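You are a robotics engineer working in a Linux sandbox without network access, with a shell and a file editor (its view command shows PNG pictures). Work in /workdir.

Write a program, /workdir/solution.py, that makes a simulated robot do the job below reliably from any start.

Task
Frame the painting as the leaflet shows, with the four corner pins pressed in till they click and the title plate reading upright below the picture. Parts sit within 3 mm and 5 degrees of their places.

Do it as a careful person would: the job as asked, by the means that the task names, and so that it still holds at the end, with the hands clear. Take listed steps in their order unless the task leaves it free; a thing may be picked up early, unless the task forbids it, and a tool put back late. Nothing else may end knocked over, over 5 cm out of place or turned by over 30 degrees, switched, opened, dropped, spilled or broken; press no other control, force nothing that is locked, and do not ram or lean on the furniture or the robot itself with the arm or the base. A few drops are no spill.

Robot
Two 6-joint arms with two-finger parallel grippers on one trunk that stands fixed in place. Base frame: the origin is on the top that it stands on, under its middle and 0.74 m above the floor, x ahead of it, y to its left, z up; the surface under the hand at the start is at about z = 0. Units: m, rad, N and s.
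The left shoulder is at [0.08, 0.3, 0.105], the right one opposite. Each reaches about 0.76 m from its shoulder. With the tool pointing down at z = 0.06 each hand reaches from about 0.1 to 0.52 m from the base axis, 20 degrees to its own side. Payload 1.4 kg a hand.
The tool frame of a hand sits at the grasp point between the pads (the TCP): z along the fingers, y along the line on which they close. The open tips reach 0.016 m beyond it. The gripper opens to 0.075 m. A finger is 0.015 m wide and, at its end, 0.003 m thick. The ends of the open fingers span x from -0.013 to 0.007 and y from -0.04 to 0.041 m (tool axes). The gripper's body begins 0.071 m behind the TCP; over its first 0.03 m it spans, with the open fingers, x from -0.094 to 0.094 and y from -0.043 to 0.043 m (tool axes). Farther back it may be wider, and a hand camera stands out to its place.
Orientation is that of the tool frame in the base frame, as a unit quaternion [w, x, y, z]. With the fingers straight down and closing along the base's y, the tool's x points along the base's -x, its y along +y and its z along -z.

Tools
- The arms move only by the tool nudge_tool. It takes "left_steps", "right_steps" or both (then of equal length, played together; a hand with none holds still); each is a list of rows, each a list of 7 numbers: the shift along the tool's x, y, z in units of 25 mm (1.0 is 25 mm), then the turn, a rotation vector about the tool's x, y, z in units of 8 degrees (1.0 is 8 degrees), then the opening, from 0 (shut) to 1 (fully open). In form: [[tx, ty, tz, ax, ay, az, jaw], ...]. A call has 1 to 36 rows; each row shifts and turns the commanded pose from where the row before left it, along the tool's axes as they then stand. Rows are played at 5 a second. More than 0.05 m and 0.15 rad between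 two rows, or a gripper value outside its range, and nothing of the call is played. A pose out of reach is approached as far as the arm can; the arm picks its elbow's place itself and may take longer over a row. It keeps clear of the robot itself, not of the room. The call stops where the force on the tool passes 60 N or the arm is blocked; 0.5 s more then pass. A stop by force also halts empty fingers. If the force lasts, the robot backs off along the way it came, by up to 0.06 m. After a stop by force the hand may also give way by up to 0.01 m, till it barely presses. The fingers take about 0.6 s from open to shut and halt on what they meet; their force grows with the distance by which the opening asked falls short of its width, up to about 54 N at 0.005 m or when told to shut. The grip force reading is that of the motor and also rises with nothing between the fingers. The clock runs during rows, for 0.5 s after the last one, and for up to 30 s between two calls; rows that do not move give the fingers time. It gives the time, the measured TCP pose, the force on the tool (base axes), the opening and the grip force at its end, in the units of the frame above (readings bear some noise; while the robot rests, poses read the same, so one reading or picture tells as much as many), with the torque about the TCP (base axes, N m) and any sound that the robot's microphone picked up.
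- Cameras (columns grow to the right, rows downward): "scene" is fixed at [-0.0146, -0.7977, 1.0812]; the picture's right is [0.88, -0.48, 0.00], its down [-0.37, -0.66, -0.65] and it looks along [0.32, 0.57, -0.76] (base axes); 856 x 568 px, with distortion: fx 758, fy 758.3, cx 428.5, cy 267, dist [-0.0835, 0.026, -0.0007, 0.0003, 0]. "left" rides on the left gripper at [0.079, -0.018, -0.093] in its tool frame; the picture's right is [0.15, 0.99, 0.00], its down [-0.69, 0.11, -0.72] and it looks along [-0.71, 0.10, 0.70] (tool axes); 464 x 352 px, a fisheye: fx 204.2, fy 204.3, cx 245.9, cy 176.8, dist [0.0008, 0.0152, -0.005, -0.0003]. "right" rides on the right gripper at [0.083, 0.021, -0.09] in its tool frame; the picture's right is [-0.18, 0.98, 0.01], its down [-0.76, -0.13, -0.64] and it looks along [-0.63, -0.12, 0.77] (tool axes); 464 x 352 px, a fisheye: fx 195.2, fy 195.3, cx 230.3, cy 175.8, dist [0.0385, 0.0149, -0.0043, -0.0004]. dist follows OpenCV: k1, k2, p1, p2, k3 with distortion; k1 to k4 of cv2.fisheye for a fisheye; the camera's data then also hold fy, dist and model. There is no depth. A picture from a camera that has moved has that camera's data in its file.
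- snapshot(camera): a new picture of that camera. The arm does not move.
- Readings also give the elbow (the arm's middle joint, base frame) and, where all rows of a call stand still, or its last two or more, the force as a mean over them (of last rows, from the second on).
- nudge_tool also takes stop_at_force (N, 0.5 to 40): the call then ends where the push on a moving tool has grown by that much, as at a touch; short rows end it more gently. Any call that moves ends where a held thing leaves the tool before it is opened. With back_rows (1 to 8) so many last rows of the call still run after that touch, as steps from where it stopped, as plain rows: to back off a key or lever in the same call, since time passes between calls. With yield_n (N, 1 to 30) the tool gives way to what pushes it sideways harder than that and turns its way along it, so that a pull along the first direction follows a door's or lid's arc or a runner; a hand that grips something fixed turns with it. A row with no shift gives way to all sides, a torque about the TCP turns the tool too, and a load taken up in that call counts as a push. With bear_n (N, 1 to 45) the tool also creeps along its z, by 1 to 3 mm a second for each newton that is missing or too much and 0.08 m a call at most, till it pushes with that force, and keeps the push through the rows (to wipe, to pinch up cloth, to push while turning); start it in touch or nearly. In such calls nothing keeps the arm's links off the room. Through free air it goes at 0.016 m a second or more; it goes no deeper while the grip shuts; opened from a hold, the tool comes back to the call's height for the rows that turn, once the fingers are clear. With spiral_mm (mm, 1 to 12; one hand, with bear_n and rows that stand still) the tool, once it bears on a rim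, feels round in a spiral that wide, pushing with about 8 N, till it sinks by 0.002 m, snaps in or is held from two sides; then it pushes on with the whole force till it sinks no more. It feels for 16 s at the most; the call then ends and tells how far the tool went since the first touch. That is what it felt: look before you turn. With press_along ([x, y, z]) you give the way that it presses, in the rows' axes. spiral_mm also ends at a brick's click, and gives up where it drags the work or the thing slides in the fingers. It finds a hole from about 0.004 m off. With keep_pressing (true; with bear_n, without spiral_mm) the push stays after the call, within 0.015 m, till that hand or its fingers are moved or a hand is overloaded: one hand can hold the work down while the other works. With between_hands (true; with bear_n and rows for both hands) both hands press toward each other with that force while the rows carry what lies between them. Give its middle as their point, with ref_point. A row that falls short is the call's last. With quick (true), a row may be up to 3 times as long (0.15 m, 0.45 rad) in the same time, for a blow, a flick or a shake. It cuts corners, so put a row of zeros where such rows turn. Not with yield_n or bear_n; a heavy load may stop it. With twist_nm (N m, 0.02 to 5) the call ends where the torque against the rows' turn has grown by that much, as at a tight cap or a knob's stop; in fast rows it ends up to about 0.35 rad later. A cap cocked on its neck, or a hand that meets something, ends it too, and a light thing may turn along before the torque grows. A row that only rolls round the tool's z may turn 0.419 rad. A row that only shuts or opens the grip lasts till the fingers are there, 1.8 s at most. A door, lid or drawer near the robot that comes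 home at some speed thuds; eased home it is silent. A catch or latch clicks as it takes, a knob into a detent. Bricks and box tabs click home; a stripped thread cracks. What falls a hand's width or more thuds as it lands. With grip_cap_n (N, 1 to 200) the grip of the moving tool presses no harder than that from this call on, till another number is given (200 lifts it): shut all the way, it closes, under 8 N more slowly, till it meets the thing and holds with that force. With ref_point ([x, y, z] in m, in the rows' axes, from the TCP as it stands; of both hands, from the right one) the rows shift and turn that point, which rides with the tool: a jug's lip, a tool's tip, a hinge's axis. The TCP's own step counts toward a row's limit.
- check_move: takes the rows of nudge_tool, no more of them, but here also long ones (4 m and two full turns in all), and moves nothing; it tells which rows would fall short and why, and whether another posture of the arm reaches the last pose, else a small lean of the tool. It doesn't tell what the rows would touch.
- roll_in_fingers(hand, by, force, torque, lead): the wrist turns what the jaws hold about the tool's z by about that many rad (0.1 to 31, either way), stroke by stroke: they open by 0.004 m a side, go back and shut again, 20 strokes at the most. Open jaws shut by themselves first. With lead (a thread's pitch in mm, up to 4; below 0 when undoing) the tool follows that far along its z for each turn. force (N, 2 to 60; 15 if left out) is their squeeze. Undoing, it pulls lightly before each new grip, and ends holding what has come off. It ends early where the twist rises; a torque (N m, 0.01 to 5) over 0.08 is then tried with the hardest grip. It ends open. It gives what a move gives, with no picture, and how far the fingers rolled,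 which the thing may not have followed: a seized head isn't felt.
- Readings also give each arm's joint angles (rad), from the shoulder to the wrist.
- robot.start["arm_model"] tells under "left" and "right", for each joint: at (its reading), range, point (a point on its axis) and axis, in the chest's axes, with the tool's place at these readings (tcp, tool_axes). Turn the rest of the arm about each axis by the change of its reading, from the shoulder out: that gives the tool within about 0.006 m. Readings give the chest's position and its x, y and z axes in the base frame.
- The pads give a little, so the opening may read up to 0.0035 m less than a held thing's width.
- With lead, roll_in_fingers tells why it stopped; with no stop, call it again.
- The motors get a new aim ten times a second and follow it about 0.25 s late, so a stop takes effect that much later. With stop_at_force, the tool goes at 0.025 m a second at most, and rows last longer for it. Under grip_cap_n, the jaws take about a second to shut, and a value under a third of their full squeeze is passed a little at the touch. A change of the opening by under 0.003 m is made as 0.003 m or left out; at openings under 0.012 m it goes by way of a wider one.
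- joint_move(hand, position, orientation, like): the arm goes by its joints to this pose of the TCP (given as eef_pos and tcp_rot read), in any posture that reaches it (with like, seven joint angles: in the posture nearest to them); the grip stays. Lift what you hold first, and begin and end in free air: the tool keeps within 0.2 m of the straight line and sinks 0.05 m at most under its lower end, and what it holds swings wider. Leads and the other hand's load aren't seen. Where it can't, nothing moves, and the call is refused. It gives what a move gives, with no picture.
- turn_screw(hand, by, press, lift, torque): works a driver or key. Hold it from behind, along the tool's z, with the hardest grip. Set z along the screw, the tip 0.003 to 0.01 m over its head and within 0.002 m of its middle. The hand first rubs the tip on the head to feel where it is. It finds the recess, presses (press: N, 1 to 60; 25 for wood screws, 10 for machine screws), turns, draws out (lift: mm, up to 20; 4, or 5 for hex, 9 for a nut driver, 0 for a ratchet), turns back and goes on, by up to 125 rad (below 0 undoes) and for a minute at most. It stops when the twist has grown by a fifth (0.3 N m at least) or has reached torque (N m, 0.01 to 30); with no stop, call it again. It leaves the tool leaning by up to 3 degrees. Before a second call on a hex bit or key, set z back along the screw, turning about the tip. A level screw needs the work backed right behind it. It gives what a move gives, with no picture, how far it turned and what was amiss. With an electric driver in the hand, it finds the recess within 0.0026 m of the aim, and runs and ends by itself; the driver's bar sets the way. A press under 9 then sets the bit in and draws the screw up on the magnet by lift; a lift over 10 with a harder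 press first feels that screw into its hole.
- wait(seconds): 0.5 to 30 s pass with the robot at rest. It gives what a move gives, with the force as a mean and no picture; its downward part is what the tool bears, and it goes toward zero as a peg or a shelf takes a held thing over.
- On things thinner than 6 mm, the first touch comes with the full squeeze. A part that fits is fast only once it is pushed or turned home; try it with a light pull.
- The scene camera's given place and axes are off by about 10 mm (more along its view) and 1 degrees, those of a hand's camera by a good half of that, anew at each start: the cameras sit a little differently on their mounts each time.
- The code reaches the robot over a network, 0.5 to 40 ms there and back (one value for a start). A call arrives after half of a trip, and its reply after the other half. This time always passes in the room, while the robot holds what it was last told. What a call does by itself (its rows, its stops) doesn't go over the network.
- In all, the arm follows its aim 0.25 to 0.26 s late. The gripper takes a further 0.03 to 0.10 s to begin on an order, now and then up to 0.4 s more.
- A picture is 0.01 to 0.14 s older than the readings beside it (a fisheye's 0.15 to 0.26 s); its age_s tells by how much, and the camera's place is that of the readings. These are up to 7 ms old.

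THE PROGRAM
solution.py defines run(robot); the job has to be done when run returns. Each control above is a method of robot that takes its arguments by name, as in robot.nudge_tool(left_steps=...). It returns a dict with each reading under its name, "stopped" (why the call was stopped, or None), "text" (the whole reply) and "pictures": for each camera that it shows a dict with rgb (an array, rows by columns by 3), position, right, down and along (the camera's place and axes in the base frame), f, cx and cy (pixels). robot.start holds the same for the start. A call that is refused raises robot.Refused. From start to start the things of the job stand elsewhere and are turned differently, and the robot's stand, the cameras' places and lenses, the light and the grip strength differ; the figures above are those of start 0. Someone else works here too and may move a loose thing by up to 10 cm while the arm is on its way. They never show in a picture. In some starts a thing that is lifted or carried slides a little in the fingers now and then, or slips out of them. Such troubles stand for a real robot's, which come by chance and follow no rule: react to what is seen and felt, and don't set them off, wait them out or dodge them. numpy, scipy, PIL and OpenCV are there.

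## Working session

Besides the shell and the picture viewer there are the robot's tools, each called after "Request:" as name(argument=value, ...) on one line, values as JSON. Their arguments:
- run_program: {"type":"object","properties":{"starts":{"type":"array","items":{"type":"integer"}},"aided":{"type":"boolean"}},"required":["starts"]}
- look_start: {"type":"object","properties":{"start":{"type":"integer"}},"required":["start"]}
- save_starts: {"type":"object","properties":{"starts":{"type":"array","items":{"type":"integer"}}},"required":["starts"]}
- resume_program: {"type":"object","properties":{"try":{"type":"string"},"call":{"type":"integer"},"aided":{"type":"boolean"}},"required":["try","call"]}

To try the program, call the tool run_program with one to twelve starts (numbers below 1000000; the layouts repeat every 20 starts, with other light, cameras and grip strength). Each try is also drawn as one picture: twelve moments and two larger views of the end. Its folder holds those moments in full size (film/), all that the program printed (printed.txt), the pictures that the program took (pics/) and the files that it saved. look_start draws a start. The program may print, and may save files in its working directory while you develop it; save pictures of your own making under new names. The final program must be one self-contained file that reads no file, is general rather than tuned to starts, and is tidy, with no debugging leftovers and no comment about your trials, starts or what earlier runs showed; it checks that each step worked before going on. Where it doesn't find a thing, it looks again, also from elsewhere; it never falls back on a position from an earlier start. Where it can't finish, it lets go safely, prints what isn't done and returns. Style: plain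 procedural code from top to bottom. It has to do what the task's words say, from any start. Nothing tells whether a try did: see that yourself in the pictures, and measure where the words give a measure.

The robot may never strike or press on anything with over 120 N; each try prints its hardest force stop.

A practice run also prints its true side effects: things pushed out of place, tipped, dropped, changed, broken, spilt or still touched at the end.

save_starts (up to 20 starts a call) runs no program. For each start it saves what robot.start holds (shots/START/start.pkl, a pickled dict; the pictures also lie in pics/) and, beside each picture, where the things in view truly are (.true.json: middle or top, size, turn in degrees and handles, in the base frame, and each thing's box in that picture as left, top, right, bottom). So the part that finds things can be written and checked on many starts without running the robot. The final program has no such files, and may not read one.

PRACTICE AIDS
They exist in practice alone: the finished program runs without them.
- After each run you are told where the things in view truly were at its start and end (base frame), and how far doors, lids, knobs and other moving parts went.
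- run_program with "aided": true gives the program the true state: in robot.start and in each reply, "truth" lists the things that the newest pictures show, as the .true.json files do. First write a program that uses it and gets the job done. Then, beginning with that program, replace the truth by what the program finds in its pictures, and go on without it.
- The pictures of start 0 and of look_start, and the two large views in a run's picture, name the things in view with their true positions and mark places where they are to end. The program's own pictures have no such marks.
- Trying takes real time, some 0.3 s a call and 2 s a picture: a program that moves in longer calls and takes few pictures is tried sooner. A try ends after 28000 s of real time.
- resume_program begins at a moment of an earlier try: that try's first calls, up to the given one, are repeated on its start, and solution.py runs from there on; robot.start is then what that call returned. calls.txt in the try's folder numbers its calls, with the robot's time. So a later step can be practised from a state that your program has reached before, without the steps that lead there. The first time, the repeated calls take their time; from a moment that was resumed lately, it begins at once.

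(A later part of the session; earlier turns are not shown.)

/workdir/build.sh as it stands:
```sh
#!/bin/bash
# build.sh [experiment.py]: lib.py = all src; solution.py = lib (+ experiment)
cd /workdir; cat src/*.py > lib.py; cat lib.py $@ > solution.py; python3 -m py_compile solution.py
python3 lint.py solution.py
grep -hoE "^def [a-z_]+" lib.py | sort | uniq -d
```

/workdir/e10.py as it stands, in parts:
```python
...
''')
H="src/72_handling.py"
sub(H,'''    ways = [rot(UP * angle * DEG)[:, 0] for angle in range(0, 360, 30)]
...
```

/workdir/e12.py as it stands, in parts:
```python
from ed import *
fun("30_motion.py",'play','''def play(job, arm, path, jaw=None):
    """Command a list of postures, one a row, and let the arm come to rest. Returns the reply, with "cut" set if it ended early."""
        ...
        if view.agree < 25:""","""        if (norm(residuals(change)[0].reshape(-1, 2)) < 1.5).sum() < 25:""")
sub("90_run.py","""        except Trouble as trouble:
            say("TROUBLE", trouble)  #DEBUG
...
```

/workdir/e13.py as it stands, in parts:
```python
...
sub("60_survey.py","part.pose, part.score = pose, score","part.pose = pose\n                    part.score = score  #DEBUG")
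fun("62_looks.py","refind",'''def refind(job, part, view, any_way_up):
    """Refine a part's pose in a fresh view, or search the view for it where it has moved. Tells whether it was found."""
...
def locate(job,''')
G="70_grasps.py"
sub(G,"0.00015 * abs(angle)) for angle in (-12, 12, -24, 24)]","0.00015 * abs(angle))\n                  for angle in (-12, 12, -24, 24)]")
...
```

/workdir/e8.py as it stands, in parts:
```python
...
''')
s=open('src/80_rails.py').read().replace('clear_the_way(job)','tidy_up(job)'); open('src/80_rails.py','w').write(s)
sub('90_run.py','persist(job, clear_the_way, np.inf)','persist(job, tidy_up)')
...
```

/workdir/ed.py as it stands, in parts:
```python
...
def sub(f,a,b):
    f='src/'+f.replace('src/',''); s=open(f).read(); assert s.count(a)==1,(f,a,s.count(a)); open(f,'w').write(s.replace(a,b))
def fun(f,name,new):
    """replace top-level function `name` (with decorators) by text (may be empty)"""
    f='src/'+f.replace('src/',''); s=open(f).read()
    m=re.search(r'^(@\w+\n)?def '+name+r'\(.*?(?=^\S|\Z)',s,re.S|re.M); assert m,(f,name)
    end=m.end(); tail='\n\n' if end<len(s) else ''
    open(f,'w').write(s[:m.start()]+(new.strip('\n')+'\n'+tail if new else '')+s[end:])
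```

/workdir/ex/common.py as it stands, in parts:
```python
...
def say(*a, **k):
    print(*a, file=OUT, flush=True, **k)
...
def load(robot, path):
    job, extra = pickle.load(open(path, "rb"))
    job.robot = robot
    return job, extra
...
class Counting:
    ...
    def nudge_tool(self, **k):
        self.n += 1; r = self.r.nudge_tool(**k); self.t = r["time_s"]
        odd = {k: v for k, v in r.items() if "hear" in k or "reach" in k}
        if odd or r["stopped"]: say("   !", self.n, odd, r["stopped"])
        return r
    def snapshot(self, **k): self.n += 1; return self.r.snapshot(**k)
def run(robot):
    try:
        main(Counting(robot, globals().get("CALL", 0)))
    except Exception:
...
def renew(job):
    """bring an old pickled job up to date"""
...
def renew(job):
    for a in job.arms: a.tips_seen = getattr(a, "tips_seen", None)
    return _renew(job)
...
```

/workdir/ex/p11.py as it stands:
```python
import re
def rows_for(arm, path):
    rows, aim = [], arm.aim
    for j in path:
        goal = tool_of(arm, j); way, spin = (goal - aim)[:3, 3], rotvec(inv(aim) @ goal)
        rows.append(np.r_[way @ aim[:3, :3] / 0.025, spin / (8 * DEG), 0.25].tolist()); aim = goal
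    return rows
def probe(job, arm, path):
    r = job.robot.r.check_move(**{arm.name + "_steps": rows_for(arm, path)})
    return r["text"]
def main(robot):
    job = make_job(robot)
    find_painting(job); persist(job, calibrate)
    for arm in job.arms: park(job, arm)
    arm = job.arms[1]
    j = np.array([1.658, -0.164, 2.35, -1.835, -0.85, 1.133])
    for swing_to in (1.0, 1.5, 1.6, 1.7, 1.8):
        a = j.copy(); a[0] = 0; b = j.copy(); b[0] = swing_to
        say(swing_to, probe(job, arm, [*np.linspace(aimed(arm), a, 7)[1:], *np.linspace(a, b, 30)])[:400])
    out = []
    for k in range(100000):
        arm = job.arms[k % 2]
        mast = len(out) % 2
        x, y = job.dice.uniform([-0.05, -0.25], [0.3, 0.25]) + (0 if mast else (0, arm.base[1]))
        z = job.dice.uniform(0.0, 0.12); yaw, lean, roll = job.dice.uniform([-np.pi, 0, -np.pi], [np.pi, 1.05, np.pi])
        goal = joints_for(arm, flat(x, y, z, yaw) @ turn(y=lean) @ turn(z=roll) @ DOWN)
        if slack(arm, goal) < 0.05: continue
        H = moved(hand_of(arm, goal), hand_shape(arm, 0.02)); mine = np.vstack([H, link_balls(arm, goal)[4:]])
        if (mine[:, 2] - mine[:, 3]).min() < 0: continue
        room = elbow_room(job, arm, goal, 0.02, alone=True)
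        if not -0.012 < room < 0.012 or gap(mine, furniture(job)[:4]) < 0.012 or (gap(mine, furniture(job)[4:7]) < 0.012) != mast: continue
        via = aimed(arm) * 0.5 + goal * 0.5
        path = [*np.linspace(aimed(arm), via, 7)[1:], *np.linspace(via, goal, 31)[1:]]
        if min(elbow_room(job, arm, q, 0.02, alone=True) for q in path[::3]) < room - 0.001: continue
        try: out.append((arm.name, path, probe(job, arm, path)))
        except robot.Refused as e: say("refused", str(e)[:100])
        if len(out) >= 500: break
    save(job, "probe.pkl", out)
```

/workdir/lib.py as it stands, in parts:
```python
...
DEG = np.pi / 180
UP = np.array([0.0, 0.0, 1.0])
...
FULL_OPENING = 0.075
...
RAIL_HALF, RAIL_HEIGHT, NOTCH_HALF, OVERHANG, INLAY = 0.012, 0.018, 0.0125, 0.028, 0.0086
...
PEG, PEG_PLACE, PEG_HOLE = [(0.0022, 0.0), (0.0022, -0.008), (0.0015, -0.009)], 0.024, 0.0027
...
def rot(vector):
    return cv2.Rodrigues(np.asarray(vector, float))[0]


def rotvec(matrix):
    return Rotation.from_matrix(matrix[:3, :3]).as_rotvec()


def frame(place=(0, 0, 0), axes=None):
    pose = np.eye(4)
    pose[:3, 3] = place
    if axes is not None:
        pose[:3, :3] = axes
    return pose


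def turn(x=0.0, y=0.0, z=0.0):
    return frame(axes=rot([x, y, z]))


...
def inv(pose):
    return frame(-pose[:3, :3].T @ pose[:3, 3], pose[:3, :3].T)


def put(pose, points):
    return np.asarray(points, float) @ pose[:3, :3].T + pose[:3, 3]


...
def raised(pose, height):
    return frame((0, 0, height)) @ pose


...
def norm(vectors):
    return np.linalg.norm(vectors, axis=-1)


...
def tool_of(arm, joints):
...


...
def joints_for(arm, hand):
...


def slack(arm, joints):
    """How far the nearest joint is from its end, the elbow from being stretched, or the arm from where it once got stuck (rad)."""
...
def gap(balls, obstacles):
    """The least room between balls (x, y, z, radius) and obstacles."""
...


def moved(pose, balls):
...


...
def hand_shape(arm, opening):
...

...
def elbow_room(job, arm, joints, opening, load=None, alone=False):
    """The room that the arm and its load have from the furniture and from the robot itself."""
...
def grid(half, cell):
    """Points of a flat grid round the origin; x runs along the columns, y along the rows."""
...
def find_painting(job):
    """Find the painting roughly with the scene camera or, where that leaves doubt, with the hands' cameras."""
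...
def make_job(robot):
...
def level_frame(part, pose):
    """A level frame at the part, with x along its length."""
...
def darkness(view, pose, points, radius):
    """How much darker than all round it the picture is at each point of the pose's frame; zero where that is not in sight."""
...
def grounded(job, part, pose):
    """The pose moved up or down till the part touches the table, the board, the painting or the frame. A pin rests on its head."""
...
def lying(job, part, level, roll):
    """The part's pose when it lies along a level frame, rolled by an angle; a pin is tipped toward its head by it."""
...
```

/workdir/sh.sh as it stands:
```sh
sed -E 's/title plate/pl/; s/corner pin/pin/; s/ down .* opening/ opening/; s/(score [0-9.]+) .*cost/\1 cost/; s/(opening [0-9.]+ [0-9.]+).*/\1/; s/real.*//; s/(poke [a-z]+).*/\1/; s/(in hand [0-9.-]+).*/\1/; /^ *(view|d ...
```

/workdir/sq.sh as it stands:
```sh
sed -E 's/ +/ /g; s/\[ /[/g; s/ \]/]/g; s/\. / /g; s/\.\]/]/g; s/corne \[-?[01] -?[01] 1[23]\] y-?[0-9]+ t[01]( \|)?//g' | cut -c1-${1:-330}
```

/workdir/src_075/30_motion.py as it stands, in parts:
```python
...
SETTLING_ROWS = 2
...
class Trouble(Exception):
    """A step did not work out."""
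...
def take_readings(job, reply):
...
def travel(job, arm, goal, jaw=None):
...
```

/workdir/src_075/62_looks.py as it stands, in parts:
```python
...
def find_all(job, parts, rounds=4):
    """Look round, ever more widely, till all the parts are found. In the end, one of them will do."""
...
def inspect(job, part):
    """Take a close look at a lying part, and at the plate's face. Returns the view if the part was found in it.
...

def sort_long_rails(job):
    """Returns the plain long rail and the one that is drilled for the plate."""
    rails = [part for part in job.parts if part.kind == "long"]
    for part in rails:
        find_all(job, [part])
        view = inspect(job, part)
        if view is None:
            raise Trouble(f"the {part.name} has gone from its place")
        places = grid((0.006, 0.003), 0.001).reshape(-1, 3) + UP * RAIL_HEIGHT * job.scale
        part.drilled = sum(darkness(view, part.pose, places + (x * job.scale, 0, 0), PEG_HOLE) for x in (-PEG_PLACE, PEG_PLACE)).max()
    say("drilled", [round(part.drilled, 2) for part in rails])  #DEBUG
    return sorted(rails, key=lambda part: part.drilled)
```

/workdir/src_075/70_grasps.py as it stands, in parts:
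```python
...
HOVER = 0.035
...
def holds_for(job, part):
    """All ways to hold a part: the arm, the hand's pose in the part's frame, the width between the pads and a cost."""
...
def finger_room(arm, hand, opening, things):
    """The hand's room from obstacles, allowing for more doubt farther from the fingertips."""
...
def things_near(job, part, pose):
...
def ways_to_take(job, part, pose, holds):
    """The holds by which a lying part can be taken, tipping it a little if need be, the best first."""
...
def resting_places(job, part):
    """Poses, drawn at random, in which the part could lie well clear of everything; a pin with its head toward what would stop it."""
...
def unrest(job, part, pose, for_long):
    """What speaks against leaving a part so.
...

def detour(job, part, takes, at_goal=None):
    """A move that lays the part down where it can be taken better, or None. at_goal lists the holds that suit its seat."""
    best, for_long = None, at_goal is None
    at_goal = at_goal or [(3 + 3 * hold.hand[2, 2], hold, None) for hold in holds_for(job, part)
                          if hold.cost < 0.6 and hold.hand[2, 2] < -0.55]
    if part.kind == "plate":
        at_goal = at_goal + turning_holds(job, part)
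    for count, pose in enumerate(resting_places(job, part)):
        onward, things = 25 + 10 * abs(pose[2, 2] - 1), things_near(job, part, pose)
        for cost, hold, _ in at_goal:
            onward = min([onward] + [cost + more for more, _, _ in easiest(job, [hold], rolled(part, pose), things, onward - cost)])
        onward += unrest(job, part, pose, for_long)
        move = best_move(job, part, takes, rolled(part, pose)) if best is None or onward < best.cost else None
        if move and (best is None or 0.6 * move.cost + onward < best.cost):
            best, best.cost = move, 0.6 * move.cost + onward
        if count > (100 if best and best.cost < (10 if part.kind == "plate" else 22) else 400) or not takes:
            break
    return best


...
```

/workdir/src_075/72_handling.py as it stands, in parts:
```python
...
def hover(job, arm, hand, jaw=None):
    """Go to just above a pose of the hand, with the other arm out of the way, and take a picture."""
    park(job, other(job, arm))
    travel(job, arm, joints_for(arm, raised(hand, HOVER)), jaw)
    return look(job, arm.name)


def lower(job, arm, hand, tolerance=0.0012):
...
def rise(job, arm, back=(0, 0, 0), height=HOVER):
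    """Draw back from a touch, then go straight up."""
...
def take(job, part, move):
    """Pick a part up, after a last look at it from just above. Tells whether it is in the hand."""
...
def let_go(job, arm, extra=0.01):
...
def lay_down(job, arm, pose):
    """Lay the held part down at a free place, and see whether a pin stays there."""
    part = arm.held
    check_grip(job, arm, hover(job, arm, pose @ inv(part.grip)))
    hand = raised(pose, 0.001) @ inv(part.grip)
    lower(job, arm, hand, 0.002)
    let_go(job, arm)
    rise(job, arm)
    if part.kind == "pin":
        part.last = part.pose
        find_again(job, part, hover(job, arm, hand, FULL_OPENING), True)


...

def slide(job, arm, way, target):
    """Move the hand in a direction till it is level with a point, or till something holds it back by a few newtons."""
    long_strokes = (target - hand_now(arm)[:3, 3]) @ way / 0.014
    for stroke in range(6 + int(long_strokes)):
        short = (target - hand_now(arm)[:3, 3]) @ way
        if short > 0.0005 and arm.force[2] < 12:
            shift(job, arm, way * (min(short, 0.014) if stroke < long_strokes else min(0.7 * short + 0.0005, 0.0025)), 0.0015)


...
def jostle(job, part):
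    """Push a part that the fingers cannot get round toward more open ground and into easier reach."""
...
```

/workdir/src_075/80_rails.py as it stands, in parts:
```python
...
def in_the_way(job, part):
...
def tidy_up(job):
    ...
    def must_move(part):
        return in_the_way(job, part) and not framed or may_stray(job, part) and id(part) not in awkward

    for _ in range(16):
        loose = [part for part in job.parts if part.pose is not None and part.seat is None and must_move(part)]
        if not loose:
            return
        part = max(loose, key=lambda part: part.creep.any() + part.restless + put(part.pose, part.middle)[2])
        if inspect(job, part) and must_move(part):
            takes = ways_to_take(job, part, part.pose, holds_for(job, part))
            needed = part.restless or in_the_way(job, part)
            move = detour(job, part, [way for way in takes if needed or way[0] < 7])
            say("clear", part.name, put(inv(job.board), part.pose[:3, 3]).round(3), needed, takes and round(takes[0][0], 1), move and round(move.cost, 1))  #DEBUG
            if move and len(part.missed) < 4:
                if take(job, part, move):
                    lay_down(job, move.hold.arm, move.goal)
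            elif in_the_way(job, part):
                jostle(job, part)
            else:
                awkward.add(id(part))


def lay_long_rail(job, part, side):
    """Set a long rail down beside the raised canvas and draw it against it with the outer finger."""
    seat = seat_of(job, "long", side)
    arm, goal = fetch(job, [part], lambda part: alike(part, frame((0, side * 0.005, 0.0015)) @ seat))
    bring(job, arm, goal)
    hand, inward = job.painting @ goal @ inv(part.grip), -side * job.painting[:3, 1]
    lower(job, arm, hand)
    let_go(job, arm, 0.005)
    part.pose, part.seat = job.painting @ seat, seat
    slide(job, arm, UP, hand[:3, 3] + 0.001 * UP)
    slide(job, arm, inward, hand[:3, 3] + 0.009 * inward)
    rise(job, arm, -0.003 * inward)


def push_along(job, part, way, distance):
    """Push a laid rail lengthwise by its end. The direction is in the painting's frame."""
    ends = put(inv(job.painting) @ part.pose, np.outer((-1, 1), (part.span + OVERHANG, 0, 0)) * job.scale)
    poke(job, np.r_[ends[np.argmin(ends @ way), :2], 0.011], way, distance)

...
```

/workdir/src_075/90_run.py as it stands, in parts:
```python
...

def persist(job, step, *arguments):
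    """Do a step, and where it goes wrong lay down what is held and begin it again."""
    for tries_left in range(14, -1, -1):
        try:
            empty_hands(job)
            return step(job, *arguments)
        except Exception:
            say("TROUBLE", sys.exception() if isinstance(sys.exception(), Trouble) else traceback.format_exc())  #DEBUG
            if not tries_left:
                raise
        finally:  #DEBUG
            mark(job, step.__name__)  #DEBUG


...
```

```bash
cd /workdir && for d in runs/06[89]_* runs/07[0-5]_*; do n=$(grep -c "out of reach\|_reach" $d/out.txt); [ "$n" != 0 ] && echo $d $n && grep "out of reach\|_reach" $d/out.txt | head -2 | cut -c1-330; done; cat src/55_calibrate.py | head -60; grep -n "def go_and_look" -A45 src/*.py | cut -d- -f3- | cut -c1-170
```

```text
runs/068_start209 6
   ! 781 {'right hand out of reach, approached as far as the arm can': "row 2 (row 2: the arm would meet the robot's body; short by 0.005 m and 0.0 rad)"} None
   ! 782 {'right hand out of reach, approached as far as the arm can': "row 1 (row 1: the arm would meet the robot's body; short by 0.005 m and 0.0 rad)"} None
runs/071_start208 1
   ! 81 {'left hand out of reach, approached as far as the arm can': 'row 5 (row 5: joint 4 at its end (1 is at the shoulder); short by 0.007 m and 0.0 rad)'} None
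runs/071_start220 14
   ! 109 {'left hand out of reach, approached as far as the arm can': "row 3 (row 3: the arm would meet the robot's body; short by 0.004 m and 0.0 rad)"} None
   ! 110 {'left hand out of reach, approached as far as the arm can': "row 1 (row 1: the arm would meet the robot's body; short by 0.004 m and 0.0 rad)"} None
runs/073_start309 2
   ! 327 {'left hand out of reach, approached as far as the arm can': "row 10 (row 10: the arm would meet the robot's body; short by 0.005 m and 0.035 rad)"} None
-0.05 0.13 0 TROUBLE the left arm was held up: out of reach
runs/075_start419 142
   ! 664 {'right hand out of reach, approached as far as the arm can': "row 2 (row 2: the arm would meet the robot's body; short by 0.005 m and 0.0 rad)"} None
   ! 665 {'right hand out of reach, approached as far as the arm can': "row 1 (row 1: the arm would meet the robot's body; short by 0.004 m and 0.0 rad)"} None
runs/075_start420 2
   ! 3387 {'left hand out of reach, approached as far as the arm can': 'row 9 (row 9: joint 4 at its end (1 is at the shoulder); short by 0.006 m and 0.0 rad)'} None
   ! 3632 {'left hand out of reach, approached as far as the arm can': 'row 9 (row 9: joint 4 at its end (1 is at the shoulder); short by 0.007 m and 0.0 rad)'} None
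# ---------------------------------------------------------------- getting to know the arms

def study_postures(job, arm, picture, count):
    """Postures, as unlike each other as may be, from which the hand's camera sees most of the canvas."""
    rng = np.random.default_rng(0)
    border = put(job.painting, canvas_outline(job.scale, WARMER)(UP)[:, :3])
    blank = SimpleNamespace(picture=picture, clear=cv2.erode(hand_mask(arm, picture, FULL_OPENING), np.ones((21, 21)), borderValue=0))
    options = []
    for _ in range(2500):
        place = job.painting[:3, 3] + rng.uniform([-0.15, -0.35, 0.08], [0.1, 0.35, 0.17])
        bearing = math.atan2(*(place - arm.base)[1::-1])
        lean, side, roll = rng.uniform([-0.15, -0.5, -1.6], [0.6, 0.5, 1.6])
        hand = flat(*place, bearing) @ turn(y=-lean) @ turn(x=side) @ turn(z=roll) @ DOWN
        joints = joints_for(arm, hand)
        if slack(arm, joints) > 0.08:
            blank.pose = hand @ arm.mount
            options.append((in_sight(blank, border).mean() - 1.5 * norm(blank.pose[:3, 3] - job.painting[:3, 3]), joints))
    options.sort(key=lambda option: -option[0])
    options = np.array([joints for _, joints in options[:70] if elbow_room(job, arm, joints, FULL_OPENING) > 0.04])
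    chosen = [options[0]]
    while len(chosen) < count:
        chosen.append(options[cdist(options * [2, 2, 1, 2, 2, 1], np.multiply(chosen, [2, 2, 1, 2, 2, 1])).min(1).argmax()])
    return sorted(chosen, key=lambda joints: joints[5])


def stand_of(arm, errors):
    """How an arm stands, given its joint offsets and a small shift and tilt. It reads about true at its rest pose."""
    rest = joints_of(arm, frame((0.4, 0.3 * arm.side, 0.13)) @ DOWN)
    shift = (tool_of(arm, rest) - tool_of(arm, rest + errors[:6]))[:3, 3] + errors[6:9]
    return frame(arm.base + shift, rot([*errors[9:11], 0])) @ frame(-arm.base)


def fit_arms(job, views):
    """Fit the arms' errors, the camera mounts and the painting's place and scale to what the views saw of the painting."""
    seen = [inv(job.painting) @ view.pose for view in views]
    leeway = np.r_[np.array([0.5, 0.5, 0.7, 3, 2, 3]) * DEG, [0.002] * 3, [0.3 * DEG] * 2, [0.005] * 3, [0.6 * DEG] * 3]

    def unpack(x):
        return flat(*(job.painting[:3, 3] + x[:3]), heading(job.painting) + x[3]), job.scale + x[4], dict(left=x[5:22], right=x[22:])

    def camera(painting, scale, local):
        return painting @ frame(local[:3, 3] * scale / job.scale, local[:3, :3])

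    def residuals(x):
        painting, scale, own = unpack(x)
        stands = {arm.name: stand_of(arm, own[arm.name]) for arm in job.arms}
        misses = []
        for view, local in zip(views, seen):
            arm, errors = view.arm, own[view.arm.name]
            reckoned = nudged(stands[arm.name] @ tool_of(arm, view.joints + errors[:6]) @ arm.stated_mount, errors[11:])
            off = inv(reckoned) @ camera(painting, scale, local)
            misses.append(np.r_[off[:3, 3] / 0.001, rotvec(off) / (0.25 * DEG)])
        tips = [put(inv(arm.tip) @ nudged(arm.stated_mount, own[arm.name][11:]), arm.tips_seen) / 0.0003
                for arm in job.arms if arm.tips_seen is not None]
        priors = [(painting[2, 3] - 0.012) / 0.01, (scale - 0.97) / 0.03, x[5:] / np.tile(leeway, 2)]
        return np.concatenate(misses), np.hstack(priors + tips)

    x, _ = solve(residuals, 39, 6)
    job.misfit = residuals(x)[0].reshape(-1, 6)  #DEBUG
    painting, scale, own = unpack(x)
src/40_vision.py:64:def go_and_look(job, arm, points, distance, liking=from_above, height=0.06, farthest=1.5):
    """Bring a hand's camera to where it sees the points well, the first one above all. Returns a view or None."""
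    picture = arm.lens
    blank = SimpleNamespace(picture=picture, clear=cv2.erode(hand_mask(arm, picture, FULL_OPENING), np.ones((21, 21)), borderValue=0))
    bearing = math.atan2(*(points[0] - arm.base)[1::-1])
    mate, options = other(job, arm), []
    theirs = np.vstack([link_balls(mate, mate.joints), moved(hand_now(mate), hand_shape(mate, mate.opening))])
    for lean, side, roll, x, y, away in job.dice.uniform([-0.5, -1, -2, -0.7, -0.8, 0.9], [1.1, 1, 2, 0.7, 0.1, farthest], (1800, 6)):
        hand = flat(*points[0], bearing) @ turn(y=-lean) @ turn(x=side) @ turn(z=roll) @ DOWN
        hand = hand @ frame(-put(arm.mount, unit(np.array([x, y, 1])) * distance * away))
        joints = joints_for(arm, hand)
        if slack(arm, joints) > 0.08:
            blank.pose = hand @ arm.mount
            cost = 0.4 * away + 0.03 * np.abs(joints - arm.joints).max()
            seen = in_sight(blank, points) & unblocked(blank.pose[:3, 3], points, theirs)
            options.append((2 * seen.mean() + liking(blank.pose[:3, 3], points[0]) - cost, joints, hand))
    shape, things, ways = hand_shape(arm, FULL_OPENING), clutter(job), 0
    for _, joints, hand in sorted(options, key=lambda option: -option[0]):
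        balls = moved(hand, shape)
        if gap(balls, floors(job)) > height and gap(balls, things) > 0.02 and elbow_room(job, arm, joints, FULL_OPENING) > 0.025:
            path, ways = find_way(job, arm, joints), ways + 1
            if path is not None:
                follow(job, arm, path, FULL_OPENING)
                return look(job, arm.name)
            if ways == 3:
                break
    return None


def pixels(view, points):
    return project(view.picture, put(inv(view.pose), points))


def sample(image, at):
    """The image's values at any array of pixel positions."""
    count = at.size // 2
    padded = np.zeros((count // 128 + 1, 128, 2), np.float32)
    padded.reshape(-1, 2)[:count] = at.reshape(-1, 2)
    values = cv2.remap(image, padded, None, cv2.INTER_LINEAR).reshape((-1,) + image.shape[2:])
    return values[:count].reshape(at.shape[:-1] + image.shape[2:])


def in_sight(view, points):
    return sample(view.clear, pixels(view, points)) > 0
```

```bash
cd /workdir && cat > e14.py <<'EOF'
from ed import *
fun('30_motion.py','play','''
def rows_for(arm, path):
    """The rows that lead the arm from its present command through a list of postures."""
    rows, aim = [], arm.aim
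    for joints in path:
        goal = tool_of(arm, joints)
        way, spin = (goal - aim)[:3, 3], rotvec(inv(aim) @ goal)
        count = 1 + int(max(norm(way) / 0.045, norm(spin) / 0.14))
        for i in range(count):
            axes = aim[:3, :3] @ rot(spin * i / count)
            rows.append(np.r_[way @ axes / count / 0.025, spin / count / (8 * DEG), arm.jaw / FULL_OPENING].tolist())
        aim = goal
    return rows


def play(job, arm, path, jaw=None):
    """Command a list of postures, one a row, and let the arm come to rest. Returns the reply, with "cut" set if it ended early."""
    arm.jaw = min(max(arm.jaw if jaw is None else jaw, 0.0), FULL_OPENING)
    rows = rows_for(arm, [*path] + [path[-1]] * SETTLING_ROWS)
    for first in range(0, len(rows), 36):
        reply = job.robot.nudge_tool(**{arm.name + "_steps": rows[first:first + 36]})
        take_readings(job, reply)
        arm.aim = tool_of(arm, arm.joints)
        arm.opening *= "left the tool" not in str(reply["stopped"])
        reply["cut"] = bool(reply["stopped"]) or "out of reach" in reply["text"]
        if reply["cut"]:
            return reply
    arm.aim = tool_of(arm, path[-1])
    return reply


def check_reach(job, arm, hand):
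    """Ask the robot whether the hand can move about a nearby pose without the arm meeting its body, and shun that posture if not."""
    steps = 0.006 * np.array([(0, 0, 0), (1, 0, -1), (0, 1, -1), (-1, 0, -1), (0, -1, -1)])
    rows = rows_for(arm, [joints_for(arm, frame(step) @ hand) for step in steps])
    if "body" in job.robot.check_move(**{arm.name + "_steps": rows[:36]})["text"]:
        arm.snags.append(joints_for(arm, hand))
        raise Trouble(f"the {arm.name} arm would meet the robot's body")
''')
sub('72_handling.py','''    travel(job, arm, joints_for(arm, raised(hand, HOVER)), jaw)
''','''    travel(job, arm, joints_for(arm, raised(hand, HOVER)), jaw)
    if elbow_room(job, arm, joints_for(arm, hand), 0.02, alone=True) < 0.05:
        check_reach(job, arm, hand)
''')
fun('70_grasps.py','strain','''
def strain(job, hold, pose, things, worst=np.inf, sideways=False):
    """How awkward it is to use a hold on a part at this pose; infinite where it cannot be done or exceeds the worst."""
    arm, hand = hold.arm, pose @ hold.hand
    cost = hold.cost + 3 * (1 + hand[2, 2])
    if (hand[2, 2] > -0.5 or abs(hand[2, 1]) > 0.6) and not sideways or cost > worst:
        return np.inf
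    joints, above = joints_for(arm, hand), joints_for(arm, raised(hand, HOVER))
    ease = min(slack(arm, joints), slack(arm, above))
    cost += 0.1 / max(ease, 0.01) + 5 * max(0, 0.9 - joints[2])
    if ease < 0.07 or cost > worst:
        return np.inf
    room = min(finger_room(arm, hand, hold.width + 0.008, things), finger_room(arm, hand, hold.width, things))
    if room < 0.001:
        return np.inf
    berth = min(elbow_room(job, arm, each, hold.width + 0.008, alone=True) for each in (joints, above))
    if berth < 0.004:
        return np.inf
    shape = hand_shape(arm, min(hold.width + 0.025, FULL_OPENING))
    room_behind = gap(moved(hand, shape[shape[:, 2] < -0.045]), things)
    return cost + 0.003 / room + 300 * max(0.0, 0.016 - room_behind) + 50 * max(0.0, 0.025 - berth) + 3 * abs(hand[2, 1])
''')
sub('70_grasps.py','''def detour(job, part, takes, at_goal=None):
    """A move that lays the part down where it can be taken better, or None. at_goal lists the holds that suit its seat."""
''','''def is_upset(part):
    return part.is_rail and part.pose[2, 2] < 0.7


def tipping_move(job, part, takes):
    """A move that stands an upset rail on its edge, past its balance, so that it drops onto its next face; or None."""
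    rolls = (-115, 115) if part.pose[2, 2] < -0.7 else (math.copysign(40, part.pose[2, 1]),)
    best = SimpleNamespace(cost=np.inf)
    for count, pose in enumerate(resting_places(job, part)):
        things, extra = things_near(job, part, pose), unrest(job, part, pose, False)
        for roll in rolls:
            goal, level = (grounded(job, part, pose @ turn(x=angle * DEG)) for angle in (roll, 90 * round(1.5 * roll / 90)))
            for cost, hold, start in takes[:40]:
                cost += extra + strain(job, hold, raised(goal, 0.005), things, best.cost - cost - extra, True)
                cost += strain(job, hold, level, []) if cost < best.cost else 0
                if cost < best.cost:
                    best = SimpleNamespace(cost=cost, hold=hold, start=start, goal=goal)
        if count > (100 if best.cost < np.inf else 400):
            break
    return best if best.cost < np.inf else None


def detour(job, part, takes, at_goal=None):
    """A move that lays the part down where it can be taken better, or None. at_goal lists the holds that suit its seat."""
    if is_upset(part):
        return tipping_move(job, part, takes)
''')
sub('72_handling.py','''    let_go(job, arm)
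    rise(job, arm)
    if part.kind == "pin":
        part.last''','''    let_go(job, arm)
    rise(job, arm, -0.022 * hand[:3, 2] * (abs(hand[2, 1]) > 0.65))
    if part.kind == "pin":
        part.last''')
sub('72_handling.py','''def slide(job''','''def lay_aside(job, part, worst=np.inf):
    """Try to take a part, by a hold no more awkward than the worst, and to lay it at a free place. Tells whether there was a way."""
    takes = ways_to_take(job, part, part.pose, holds_for(job, part))
    move = detour(job, part, [way for way in takes if way[0] < worst and len(part.missed) < 4])
    say("clear", part.name, put(inv(job.board), part.pose[:3, 3]).round(3), part.pose[2, :3].round(2), worst, takes and round(takes[0][0], 1), move and round(move.cost, 1))  #DEBUG
    if move and take(job, part, move):
        lay_down(job, move.hold.arm, move.goal)
    return move is not None


def slide(job''')
s=open('src/80_rails.py').read()
a=s.index('        if inspect(job, part) and must_move(part):'); b=s.index('def lay_long_rail')
s=s[:a]+'''        if inspect(job, part) and must_move(part):
            if in_the_way(job, part):
                if not lay_aside(job, part):
                    jostle(job, part)
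            elif not lay_aside(job, part, np.inf if part.restless else 7):
                awkward.add(id(part))


def turn_up(job, part):
    """Roll a rail over, face by face, till it lies the right way up. Returns a close view of it."""
    for _ in range(8):
        find_all(job, [part])
        view = inspect(job, part)
        if view is not None and not is_upset(part):
            return view
        if view is not None and not lay_aside(job, part):
            jostle(job, part)
    raise Trouble(f"the {part.name} does not lie the right way up")


def sort_long_rails(job):
    """Returns the plain long rail and the one that is drilled for the plate."""
    rails = [part for part in job.parts if part.kind == "long"]
    for part in rails:
        view = turn_up(job, part)
        places = grid((0.006, 0.003), 0.001).reshape(-1, 3) + UP * RAIL_HEIGHT * job.scale
        part.drilled = sum(darkness(view, part.pose, places + (x * job.scale, 0, 0), PEG_HOLE) for x in (-PEG_PLACE, PEG_PLACE)).max()
    say("drilled", [round(part.drilled, 2) for part in rails])  #DEBUG
    return sorted(rails, key=lambda part: part.drilled)


'''+s[b:]
open('src/80_rails.py','w').write(s)
fun('62_looks.py','sort_long_rails','')
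sub('90_run.py','''    for tries_left in range(14, -1, -1):
''','''    deadline = job.time + PATIENCE
    for tries_left in range(14, -1, -1):
''')
sub('90_run.py','''            if not tries_left:''','''            if not tries_left or job.time > deadline:''')
sub('90_run.py','''def persist(''','''PATIENCE = 3600  # s for one step


def persist(''')
EOF
python3 e14.py && python3 - <<'EOF'
s=open('/workdir/ex/common.py').read()
s=s.replace('''    def snapshot(self, **k): self.n += 1; return self.r.snapshot(**k)
''','''    def snapshot(self, **k): self.n += 1; return self.r.snapshot(**k)
    def check_move(self, **k):
        self.n += 1; r = self.r.check_move(**k); say("   ?", r["text"][:120] if "every row" not in r["text"] else "ok", end=""); return r
''')
open('/workdir/ex/common.py','w').write(s)
EOF
./build.sh ex/common.py ex/full.py; tail -5 runs/076_start419/calls.txt; sed -n 40,48p runs/076_start419/calls.txt | cut -c1-120; ls runs/075_start420/m*.pkl | head -30; tail -5 src/62_looks.py
```

```text
545 117.9 s check_move
546 118.0 s check_move
547 118.0 s check_move
548 118.0 s check_move
549 118.1 s check_move
40 86.4 s nudge_tool
41 86.4 s snapshot
42 89.4 s nudge_tool
43 89.4 s snapshot
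44 101.6 s nudge_tool
45 101.6 s check_move
46 101.6 s check_move
47 101.6 s check_move
48 101.6 s check_move
runs/075_start420/m1265.pkl
runs/075_start420/m1504.pkl
runs/075_start420/m1896.pkl
runs/075_start420/m2094.pkl
runs/075_start420/m2297.pkl
runs/075_start420/m2513.pkl
runs/075_start420/m2703.pkl
runs/075_start420/m2893.pkl
runs/075_start420/m3095.pkl
runs/075_start420/m3299.pkl
runs/075_start420/m341.pkl
runs/075_start420/m3495.pkl
runs/075_start420/m3697.pkl
runs/075_start420/m3700.pkl
runs/075_start420/m383.pkl
runs/075_start420/m388.pkl
runs/075_start420/m43.pkl
runs/075_start420/m624.pkl
runs/075_start420/m67.pkl
runs/075_start420/m842.pkl
runs/075_start420/m999.pkl
    if not views:
        raise Trouble("the painting is out of sight")
    return views
```

```bash
cd /workdir && cat t101.py | head -12; cat > t103.py <<'EOF'
import os; os.chdir("/tmp")
exec(open("/workdir/lib.py").read()); exec(open("/workdir/ex/common.py").read()); os.chdir("/workdir")
job,_=pickle.load(open("runs/075_start420/m67.pkl","rb")); renew(job)
for p in job.parts:
    if p.is_rail: print(p.name, None if p.pose is None else (p.pose[:3,3], p.pose[2,:3]))
for p in [p for p in job.parts if p.is_rail and p.pose is not None][::2]:
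  lv=level_frame(p,p.pose)
  for roll in (180,90,-90):
    p.pose=lying(job,p,lv,roll*DEG); t=time.time()
    takes=ways_to_take(job,p,p.pose,holds_for(job,p)); m=detour(job,p,takes)
    print(p.name,roll,len(takes),round(time.time()-t,1), m and (round(m.cost,1), m.hold.arm.name, m.goal[:3,3], m.goal[2,:3], m.hold.hand[:3,3], (m.goal@m.hold.hand)[2], joints_for(m.hold.arm,m.goal@m.hold.hand)))
EOF
python3 t103.py
```

```text
from data import *
import re,collections
job,out=pickle.load(open("runs/076_start419/probe.pkl",'rb'))
A={a.name:a for a in job.arms}; S=[]; why=collections.Counter()
for name,path,text in out:
    m=re.search(r"\(row (\d+): ([^;]*);",text); why[m and m[2]]+=1
    if m and "body" not in m[2] and "meet" not in m[2]: continue
    k=int(m[1])-1 if m else len(path)-1
    S.append((A[name],path[k],bool(m)))
    if m and k>0: S.append((A[name],path[k-1],False))
if __name__=="__main__":
    print(why); R=[]
long rail (array([0.3242, 0.2868, 0.0059]), array([-0.0061,  0.025 ,  0.9997]))
long rail (array([0.4512, 0.2268, 0.0281]), array([-0.0403,  0.0612, -0.9973]))
short rail (array([ 0.2386, -0.2501,  0.0048]), array([ 0.0171, -0.0305,  0.9994]))
short rail (array([ 0.4064, -0.1644,  0.0052]), array([-0.0027, -0.0096,  1.    ]))
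long rail 180 120 7.3 (14.1, 'left', array([0.3756, 0.3102, 0.0238]), array([ 0.    ,  0.9063, -0.4226]), array([-0.0237,  0.    ,  0.0085]), array([-0.0661, -0.9063, -0.4174,  0.0202]), array([ 0.5608,  0.2789,  2.1521, -2.6684, -1.1188,  0.234 ]))
long rail 90 118 5.3 (10.7, 'left', array([0.3499, 0.3018, 0.0136]), array([0.    , 0.6428, 0.766 ]), array([ 0.0006, -0.004 ,  0.0085]), array([-0.1006, -0.766 , -0.6349,  0.0176]), array([ 0.4661,  0.2738,  1.9387, -2.2631, -0.876 , -0.0158]))
long rail -90 118 6.5 (10.8, 'left', array([0.3629, 0.3365, 0.0136]), array([ 0.    , -0.6428,  0.766 ]), array([0.0006, 0.004 , 0.0085]), array([-0.1006,  0.766 , -0.6349,  0.0176]), array([-0.2847,  0.4828,  1.6354, -1.9278,  0.8702,  0.3739]))
short rail 180 78 7.6 (14.5, 'right', array([ 0.1872, -0.4941,  0.02  ]), array([ 0.    , -0.9063, -0.4226]), array([0.0474, 0.    , 0.0085]), array([ 0.    ,  0.9063, -0.4226,  0.0164]), array([-1.7371,  0.314 ,  2.1102, -2.4111,  1.1542,  0.0687]))
short rail 90 78 6.8 (11.8, 'right', array([ 0.2825, -0.5093,  0.0098]), array([0.    , 0.6428, 0.766 ]), array([ 0.0474, -0.004 ,  0.0085]), array([-0.    , -0.766 , -0.6428,  0.0138]), array([-0.2189,  0.18  ,  2.1297, -2.7956, -0.737 ,  0.6879]))
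short rail -90 78 6.0 (11.8, 'right', array([ 0.2501, -0.4574,  0.0098]), array([ 0.    , -0.6428,  0.766 ]), array([0.0474, 0.004 , 0.0085]), array([ 0.    ,  0.766 , -0.6428,  0.0138]), array([-1.2804,  0.2637,  1.9774, -2.3121,  0.8918, -0.0383]))
```

```bash
cd /workdir && cat > ex/p12.py <<'EOF'
def main(robot):
    job = make_job(robot)
    global PATIENCE
    PATIENCE = 500
    find_painting(job)
    persist(job, calibrate)
    persist(job, survey)
    persist(job, tidy_up)
    persist(job, sort_long_rails)
    persist(job, withdraw)
EOF
./build.sh ex/common.py ex/p12.py
```

```text
(no output)
```

Request:
run_program(starts=[420,160,1000,140])

```text
start 420: the program ran to its end; ended at 778 s after 297 calls; force stops 0; side effects: none; picture: runs/077_start420/film.png
truly, at the start (base frame, m): drilled frame rail middle [0.45, 0.224, 0.018], turned -147.0 degrees; long frame rail middle [0.326, 0.284, 0.012], turned -177.0 degrees; short frame rail middle [0.409, -0.163, 0.012], turned -178.0 degrees; short frame rail middle [0.238, -0.25, 0.012], turned -176.0 degrees; title plate middle [0.517, 0.223, 0.011], turned -162.0 degrees; corner pin middle [0.609, -0.214, 0.008], turned -179.0 degrees; corner pin middle [0.333, -0.391, 0.008], turned -36.0 degrees; corner pin middle [0.558, -0.347, 0.012], turned 175.0 degrees; corner pin middle [0.474, -0.374, 0.008], turned 55.0 degrees; mounted painting middle [0.403, 0.045, 0.01], turned -88.0 degrees; framing board middle [0.403, 0.045, 0.016], turned -88.0 degrees; framing leaflet middle [0.672, 0.054, 0.132], turned -89.0 degrees
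truly, at the end (base frame, m): drilled frame rail middle [0.246, -0.503, 0.008], turned -81.0 degrees; long frame rail middle [0.326, 0.284, 0.012], turned -177.0 degrees; short frame rail middle [0.409, -0.163, 0.012], turned -178.0 degrees; short frame rail middle [0.238, -0.25, 0.012], turned -176.0 degrees; title plate middle [0.476, 0.347, 0.011], turned -174.0 degrees; corner pin middle [0.434, -0.239, 0.012], turned 4.0 degrees; corner pin middle [0.333, -0.391, 0.008], turned -36.0 degrees; corner pin middle [0.558, -0.347, 0.012], turned 175.0 degrees; corner pin middle [0.442, -0.481, 0.008], turned -178.0 degrees; mounted painting middle [0.403, 0.045, 0.01], turned -88.0 degrees

start 160: the program ran to its end; ended at 470 s after 188 calls; force stops 0; side effects: none; picture: runs/077_start160/film.png
truly, at the start (base frame, m): drilled frame rail middle [0.417, 0.27, 0.024], turned 180.0 degrees; long frame rail middle [0.323, 0.249, 0.012], turned 169.0 degrees; short frame rail middle [0.409, -0.163, 0.012], turned -178.0 degrees; short frame rail middle [0.238, -0.25, 0.012], turned -176.0 degrees; title plate middle [0.518, 0.221, 0.011], turned -162.0 degrees; corner pin middle [0.625, -0.203, 0.008], turned -4.0 degrees; corner pin middle [0.332, -0.39, 0.008], turned -36.0 degrees; corner pin middle [0.558, -0.347, 0.012], turned 175.0 degrees; corner pin middle [0.474, -0.376, 0.008], turned 145.0 degrees; mounted painting middle [0.403, 0.045, 0.01], turned -88.0 degrees; framing board middle [0.403, 0.045, 0.016], turned -88.0 degrees; framing leaflet middle [0.672, 0.054, 0.132], turned -89.0 degrees
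truly, at the end (base frame, m): drilled frame rail middle [0.421, 0.295, 0.012], turned 176.0 degrees; long frame rail middle [0.19, 0.139, 0.008], turned 80.0 degrees; short frame rail middle [0.41, -0.163, 0.012], turned -178.0 degrees; short frame rail middle [0.238, -0.25, 0.012], turned -176.0 degrees; corner pin middle [0.631, -0.173, 0.008], turned -4.0 degrees; corner pin middle [0.332, -0.39, 0.008], turned -36.0 degrees; corner pin middle [0.445, -0.505, 0.008], turned 179.0 degrees; corner pin middle [0.407, -0.423, 0.008], turned -1.0 degrees; mounted painting middle [0.403, 0.045, 0.01], turned -88.0 degrees

start 1000: the program ran to its end; ended at 1011 s after 362 calls; force stops 0; side effects: none; picture: runs/077_start1000/film.png
truly, at the start (base frame, m): drilled frame rail middle [0.533, 0.106, 0.017], turned -75.0 degrees; long frame rail middle [0.326, 0.289, 0.012], turned 3.0 degrees; short frame rail middle [0.409, -0.163, 0.012], turned -178.0 degrees; short frame rail middle [0.238, -0.25, 0.012], turned -175.0 degrees; title plate middle [0.541, 0.241, 0.011], turned -180.0 degrees; corner pin middle [0.612, -0.213, 0.008], turned -180.0 degrees; corner pin middle [0.333, -0.391, 0.008], turned -36.0 degrees; corner pin middle [0.558, -0.347, 0.012], turned 175.0 degrees; corner pin middle [0.473, -0.375, 0.008], turned -169.0 degrees; mounted painting middle [0.403, 0.045, 0.01], turned -88.0 degrees; framing board middle [0.403, 0.046, 0.016], turned -88.0 degrees; framing leaflet middle [0.674, 0.053, 0.132], turned -89.0 degrees
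truly, at the end (base frame, m): drilled frame rail middle [0.533, 0.106, 0.017], turned -75.0 degrees; long frame rail middle [0.326, 0.289, 0.012], turned 3.0 degrees; short frame rail middle [0.409, -0.163, 0.012], turned -178.0 degrees; short frame rail middle [0.238, -0.25, 0.012], turned -175.0 degrees; title plate middle [0.541, 0.241, 0.011], turned 180.0 degrees; corner pin middle [0.313, -0.507, 0.008], turned 177.0 degrees; corner pin middle [0.333, -0.391, 0.008], turned -36.0 degrees; corner pin middle [0.413, -0.498, 0.008], turned 2.0 degrees; corner pin middle [0.541, -0.434, 0.008], turned 179.0 degrees; mounted painting middle [0.403, 0.045, 0.01], turned -88.0 degrees; framing leaflet middle [0.674, 0.053, 0.132], turned -89.0 degrees; framing board middle [0.403, 0.046, 0.016], turned -88.0 degrees

start 140: the program ran to its end; ended at 633 s after 252 calls; force stops 0; side effects: none; picture: runs/077_start140/film.png
truly, at the start (base frame, m): drilled frame rail middle [0.513, -0.016, 0.022], turned 75.0 degrees; long frame rail middle [0.326, 0.291, 0.012], turned 3.0 degrees; short frame rail middle [0.409, -0.163, 0.012], turned -178.0 degrees; short frame rail middle [0.238, -0.249, 0.012], turned -175.0 degrees; title plate middle [0.524, 0.203, 0.012], turned -164.0 degrees; corner pin middle [0.627, -0.207, 0.008], turned -5.0 degrees; corner pin middle [0.332, -0.39, 0.008], turned -36.0 degrees; corner pin middle [0.561, -0.347, 0.012], turned -5.0 degrees; corner pin middle [0.473, -0.375, 0.008], turned -159.0 degrees; mounted painting middle [0.403, 0.046, 0.01], turned -88.0 degrees; framing board middle [0.403, 0.046, 0.016], turned -88.0 degrees; framing leaflet middle [0.674, 0.053, 0.132], turned -89.0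 degrees
truly, at the end (base frame, m): drilled frame rail middle [0.266, -0.455, 0.008], turned -65.0 degrees; long frame rail middle [0.326, 0.291, 0.012], turned 3.0 degrees; short frame rail middle [0.409, -0.163, 0.012], turned -178.0 degrees; short frame rail middle [0.238, -0.249, 0.012], turned -175.0 degrees; title plate middle [0.283, 0.368, 0.011], turned 22.0 degrees; corner pin middle [0.668, -0.173, 0.008], turned 175.0 degrees; corner pin middle [0.332, -0.39, 0.008], turned -36.0 degrees; corner pin middle [0.486, -0.505, 0.008], turned -176.0 degrees; corner pin middle [0.162, -0.011, 0.008], turned 103.0 degrees; mounted painting middle [0.403, 0.046, 0.01], turned -88.0 degrees
```

```bash
cd /workdir && for s in 420 160 1000 140; do echo "=== $s"; cat runs/077_start$s/out.txt | bash sh.sh | grep -v "^ *creep" | cut -c1-200 | head -70; done
```

```text
=== 420
calibrated 20 0.9476 [1 0.9 0.6 0.7 0.6 0.7] [True, True];
 calibrate call 43 t 86.8 ;
 survey call 67 t 154.5 ; not at its place pin 0.0; creep [0.6 0.5 0.6] 8.9 838; not at its place pin 0.0; creep [1.6 -0.6 -0.5] 8.9 417;clear pin [-0.194 0.147 -0.002] [-1 -0 0] inf [] None;clear lon
 tidy_up call 202 t 508.1 ;clear long rail [0.112 -0.268 0.005] [0 -0 -1] inf 1.1 13.3; ? oktake long rail right score 0.88 cost 13.3 [0 -0 -1];clear long rail [0.099 -0.265 0.005] [-0 0 -1] inf 1.1 1
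 sort_long_rails call 294 t 769.2 ;
 withdraw call 297 t 778.3 ;
=== 160
calibrated 20 0.949 [0.7 0.6 0.5 0.6 0.4 0.8] [True, True];
 calibrate call 43 t 82.5 ;
 survey call 67 t 145.6 ;clear long rail [-0.208 -0.075 -0.008] [-0 0 1] inf 3.3 4.2;take long rail left score 0.8 cost 4.2 [-0 0 -1]; opening 0.0218 0.0228; in hand 0.86;clear pin [0.4 0.145 -0.001] 
 tidy_up call 179 t 442.5 ; not at its place long rail 0.36;drilled [0.0, 2.0];
 sort_long_rails call 185 t 461.3 ;
 withdraw call 188 t 470.3 ;
=== 1000
calibrated 20 0.9514 [0.4 0.4 0.7 0.4 0.6 0.6] [True, True];
 calibrate call 43 t 86.4 ;
 survey call 65 t 141.0 ;clear pin [0.406 0.142 -0.001] [-1 0 0] 7 3.6 10.0; creep [-0.1 -0.1 -0.1] 4.3 6;take pin right score 0.82 cost 10.0 [0.27 0.13 -0.95]; opening 0.0151 0.0154; in hand 0.82; cr
 tidy_up call 163 t 353.0 ; not at its place long rail 0.42; not at its place long rail 0.42; not at its place long rail 0.41;clear long rail [-0.057 0.133 0.01] [0.01 0 -1] inf 2.6 16.7; ? oktake lon
 sort_long_rails call 362 t 1011.0 ;Traceback (most recent call last):; File "solution.py", line 2767, in run; main(Counting(robot, globals().get("CALL", 0))); ~~~~^^^^^^^^^^^^^^^^^^^^^^^^^^^^^^^^^^^^
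=== 140
calibrated 20 0.9504 [0.7 0.7 0.7 0.4 0.7 0.7] [True, True];
 calibrate call 43 t 86.0 ;
 survey call 65 t 146.0 ;clear long rail [0.064 0.108 0.017] [-0.05 -0.06 -1] inf 1.9 16.9;take long rail right score 0.77 cost 16.9 [0.11 0.39 -0.91]; opening 0.022 0.0228; ! 84 {} stopped in row 11 
 tidy_up call 87 t 229.4 ; not at its place pin 0.44; creep [-0.4 0.1 0.4] 5.6 385; not at its place pin 0.47;clear pl [-0.154 0.127 -0.001] [-0.01 0 -1] inf 2.3 23.0; ? oktake pl left score 0.9 cost 
 tidy_up call 175 t 431.4 ;clear long rail [0.066 0.112 0.016] [-0.04 0 -1] inf 2.0 17.1;take long rail right score 0.85 cost 17.1 [0.11 0.4 -0.91]; opening 0.022 0.0228; ? ok in hand 0.87;clear long 
 sort_long_rails call 249 t 623.8 ;
 withdraw call 252 t 632.7 ;
```

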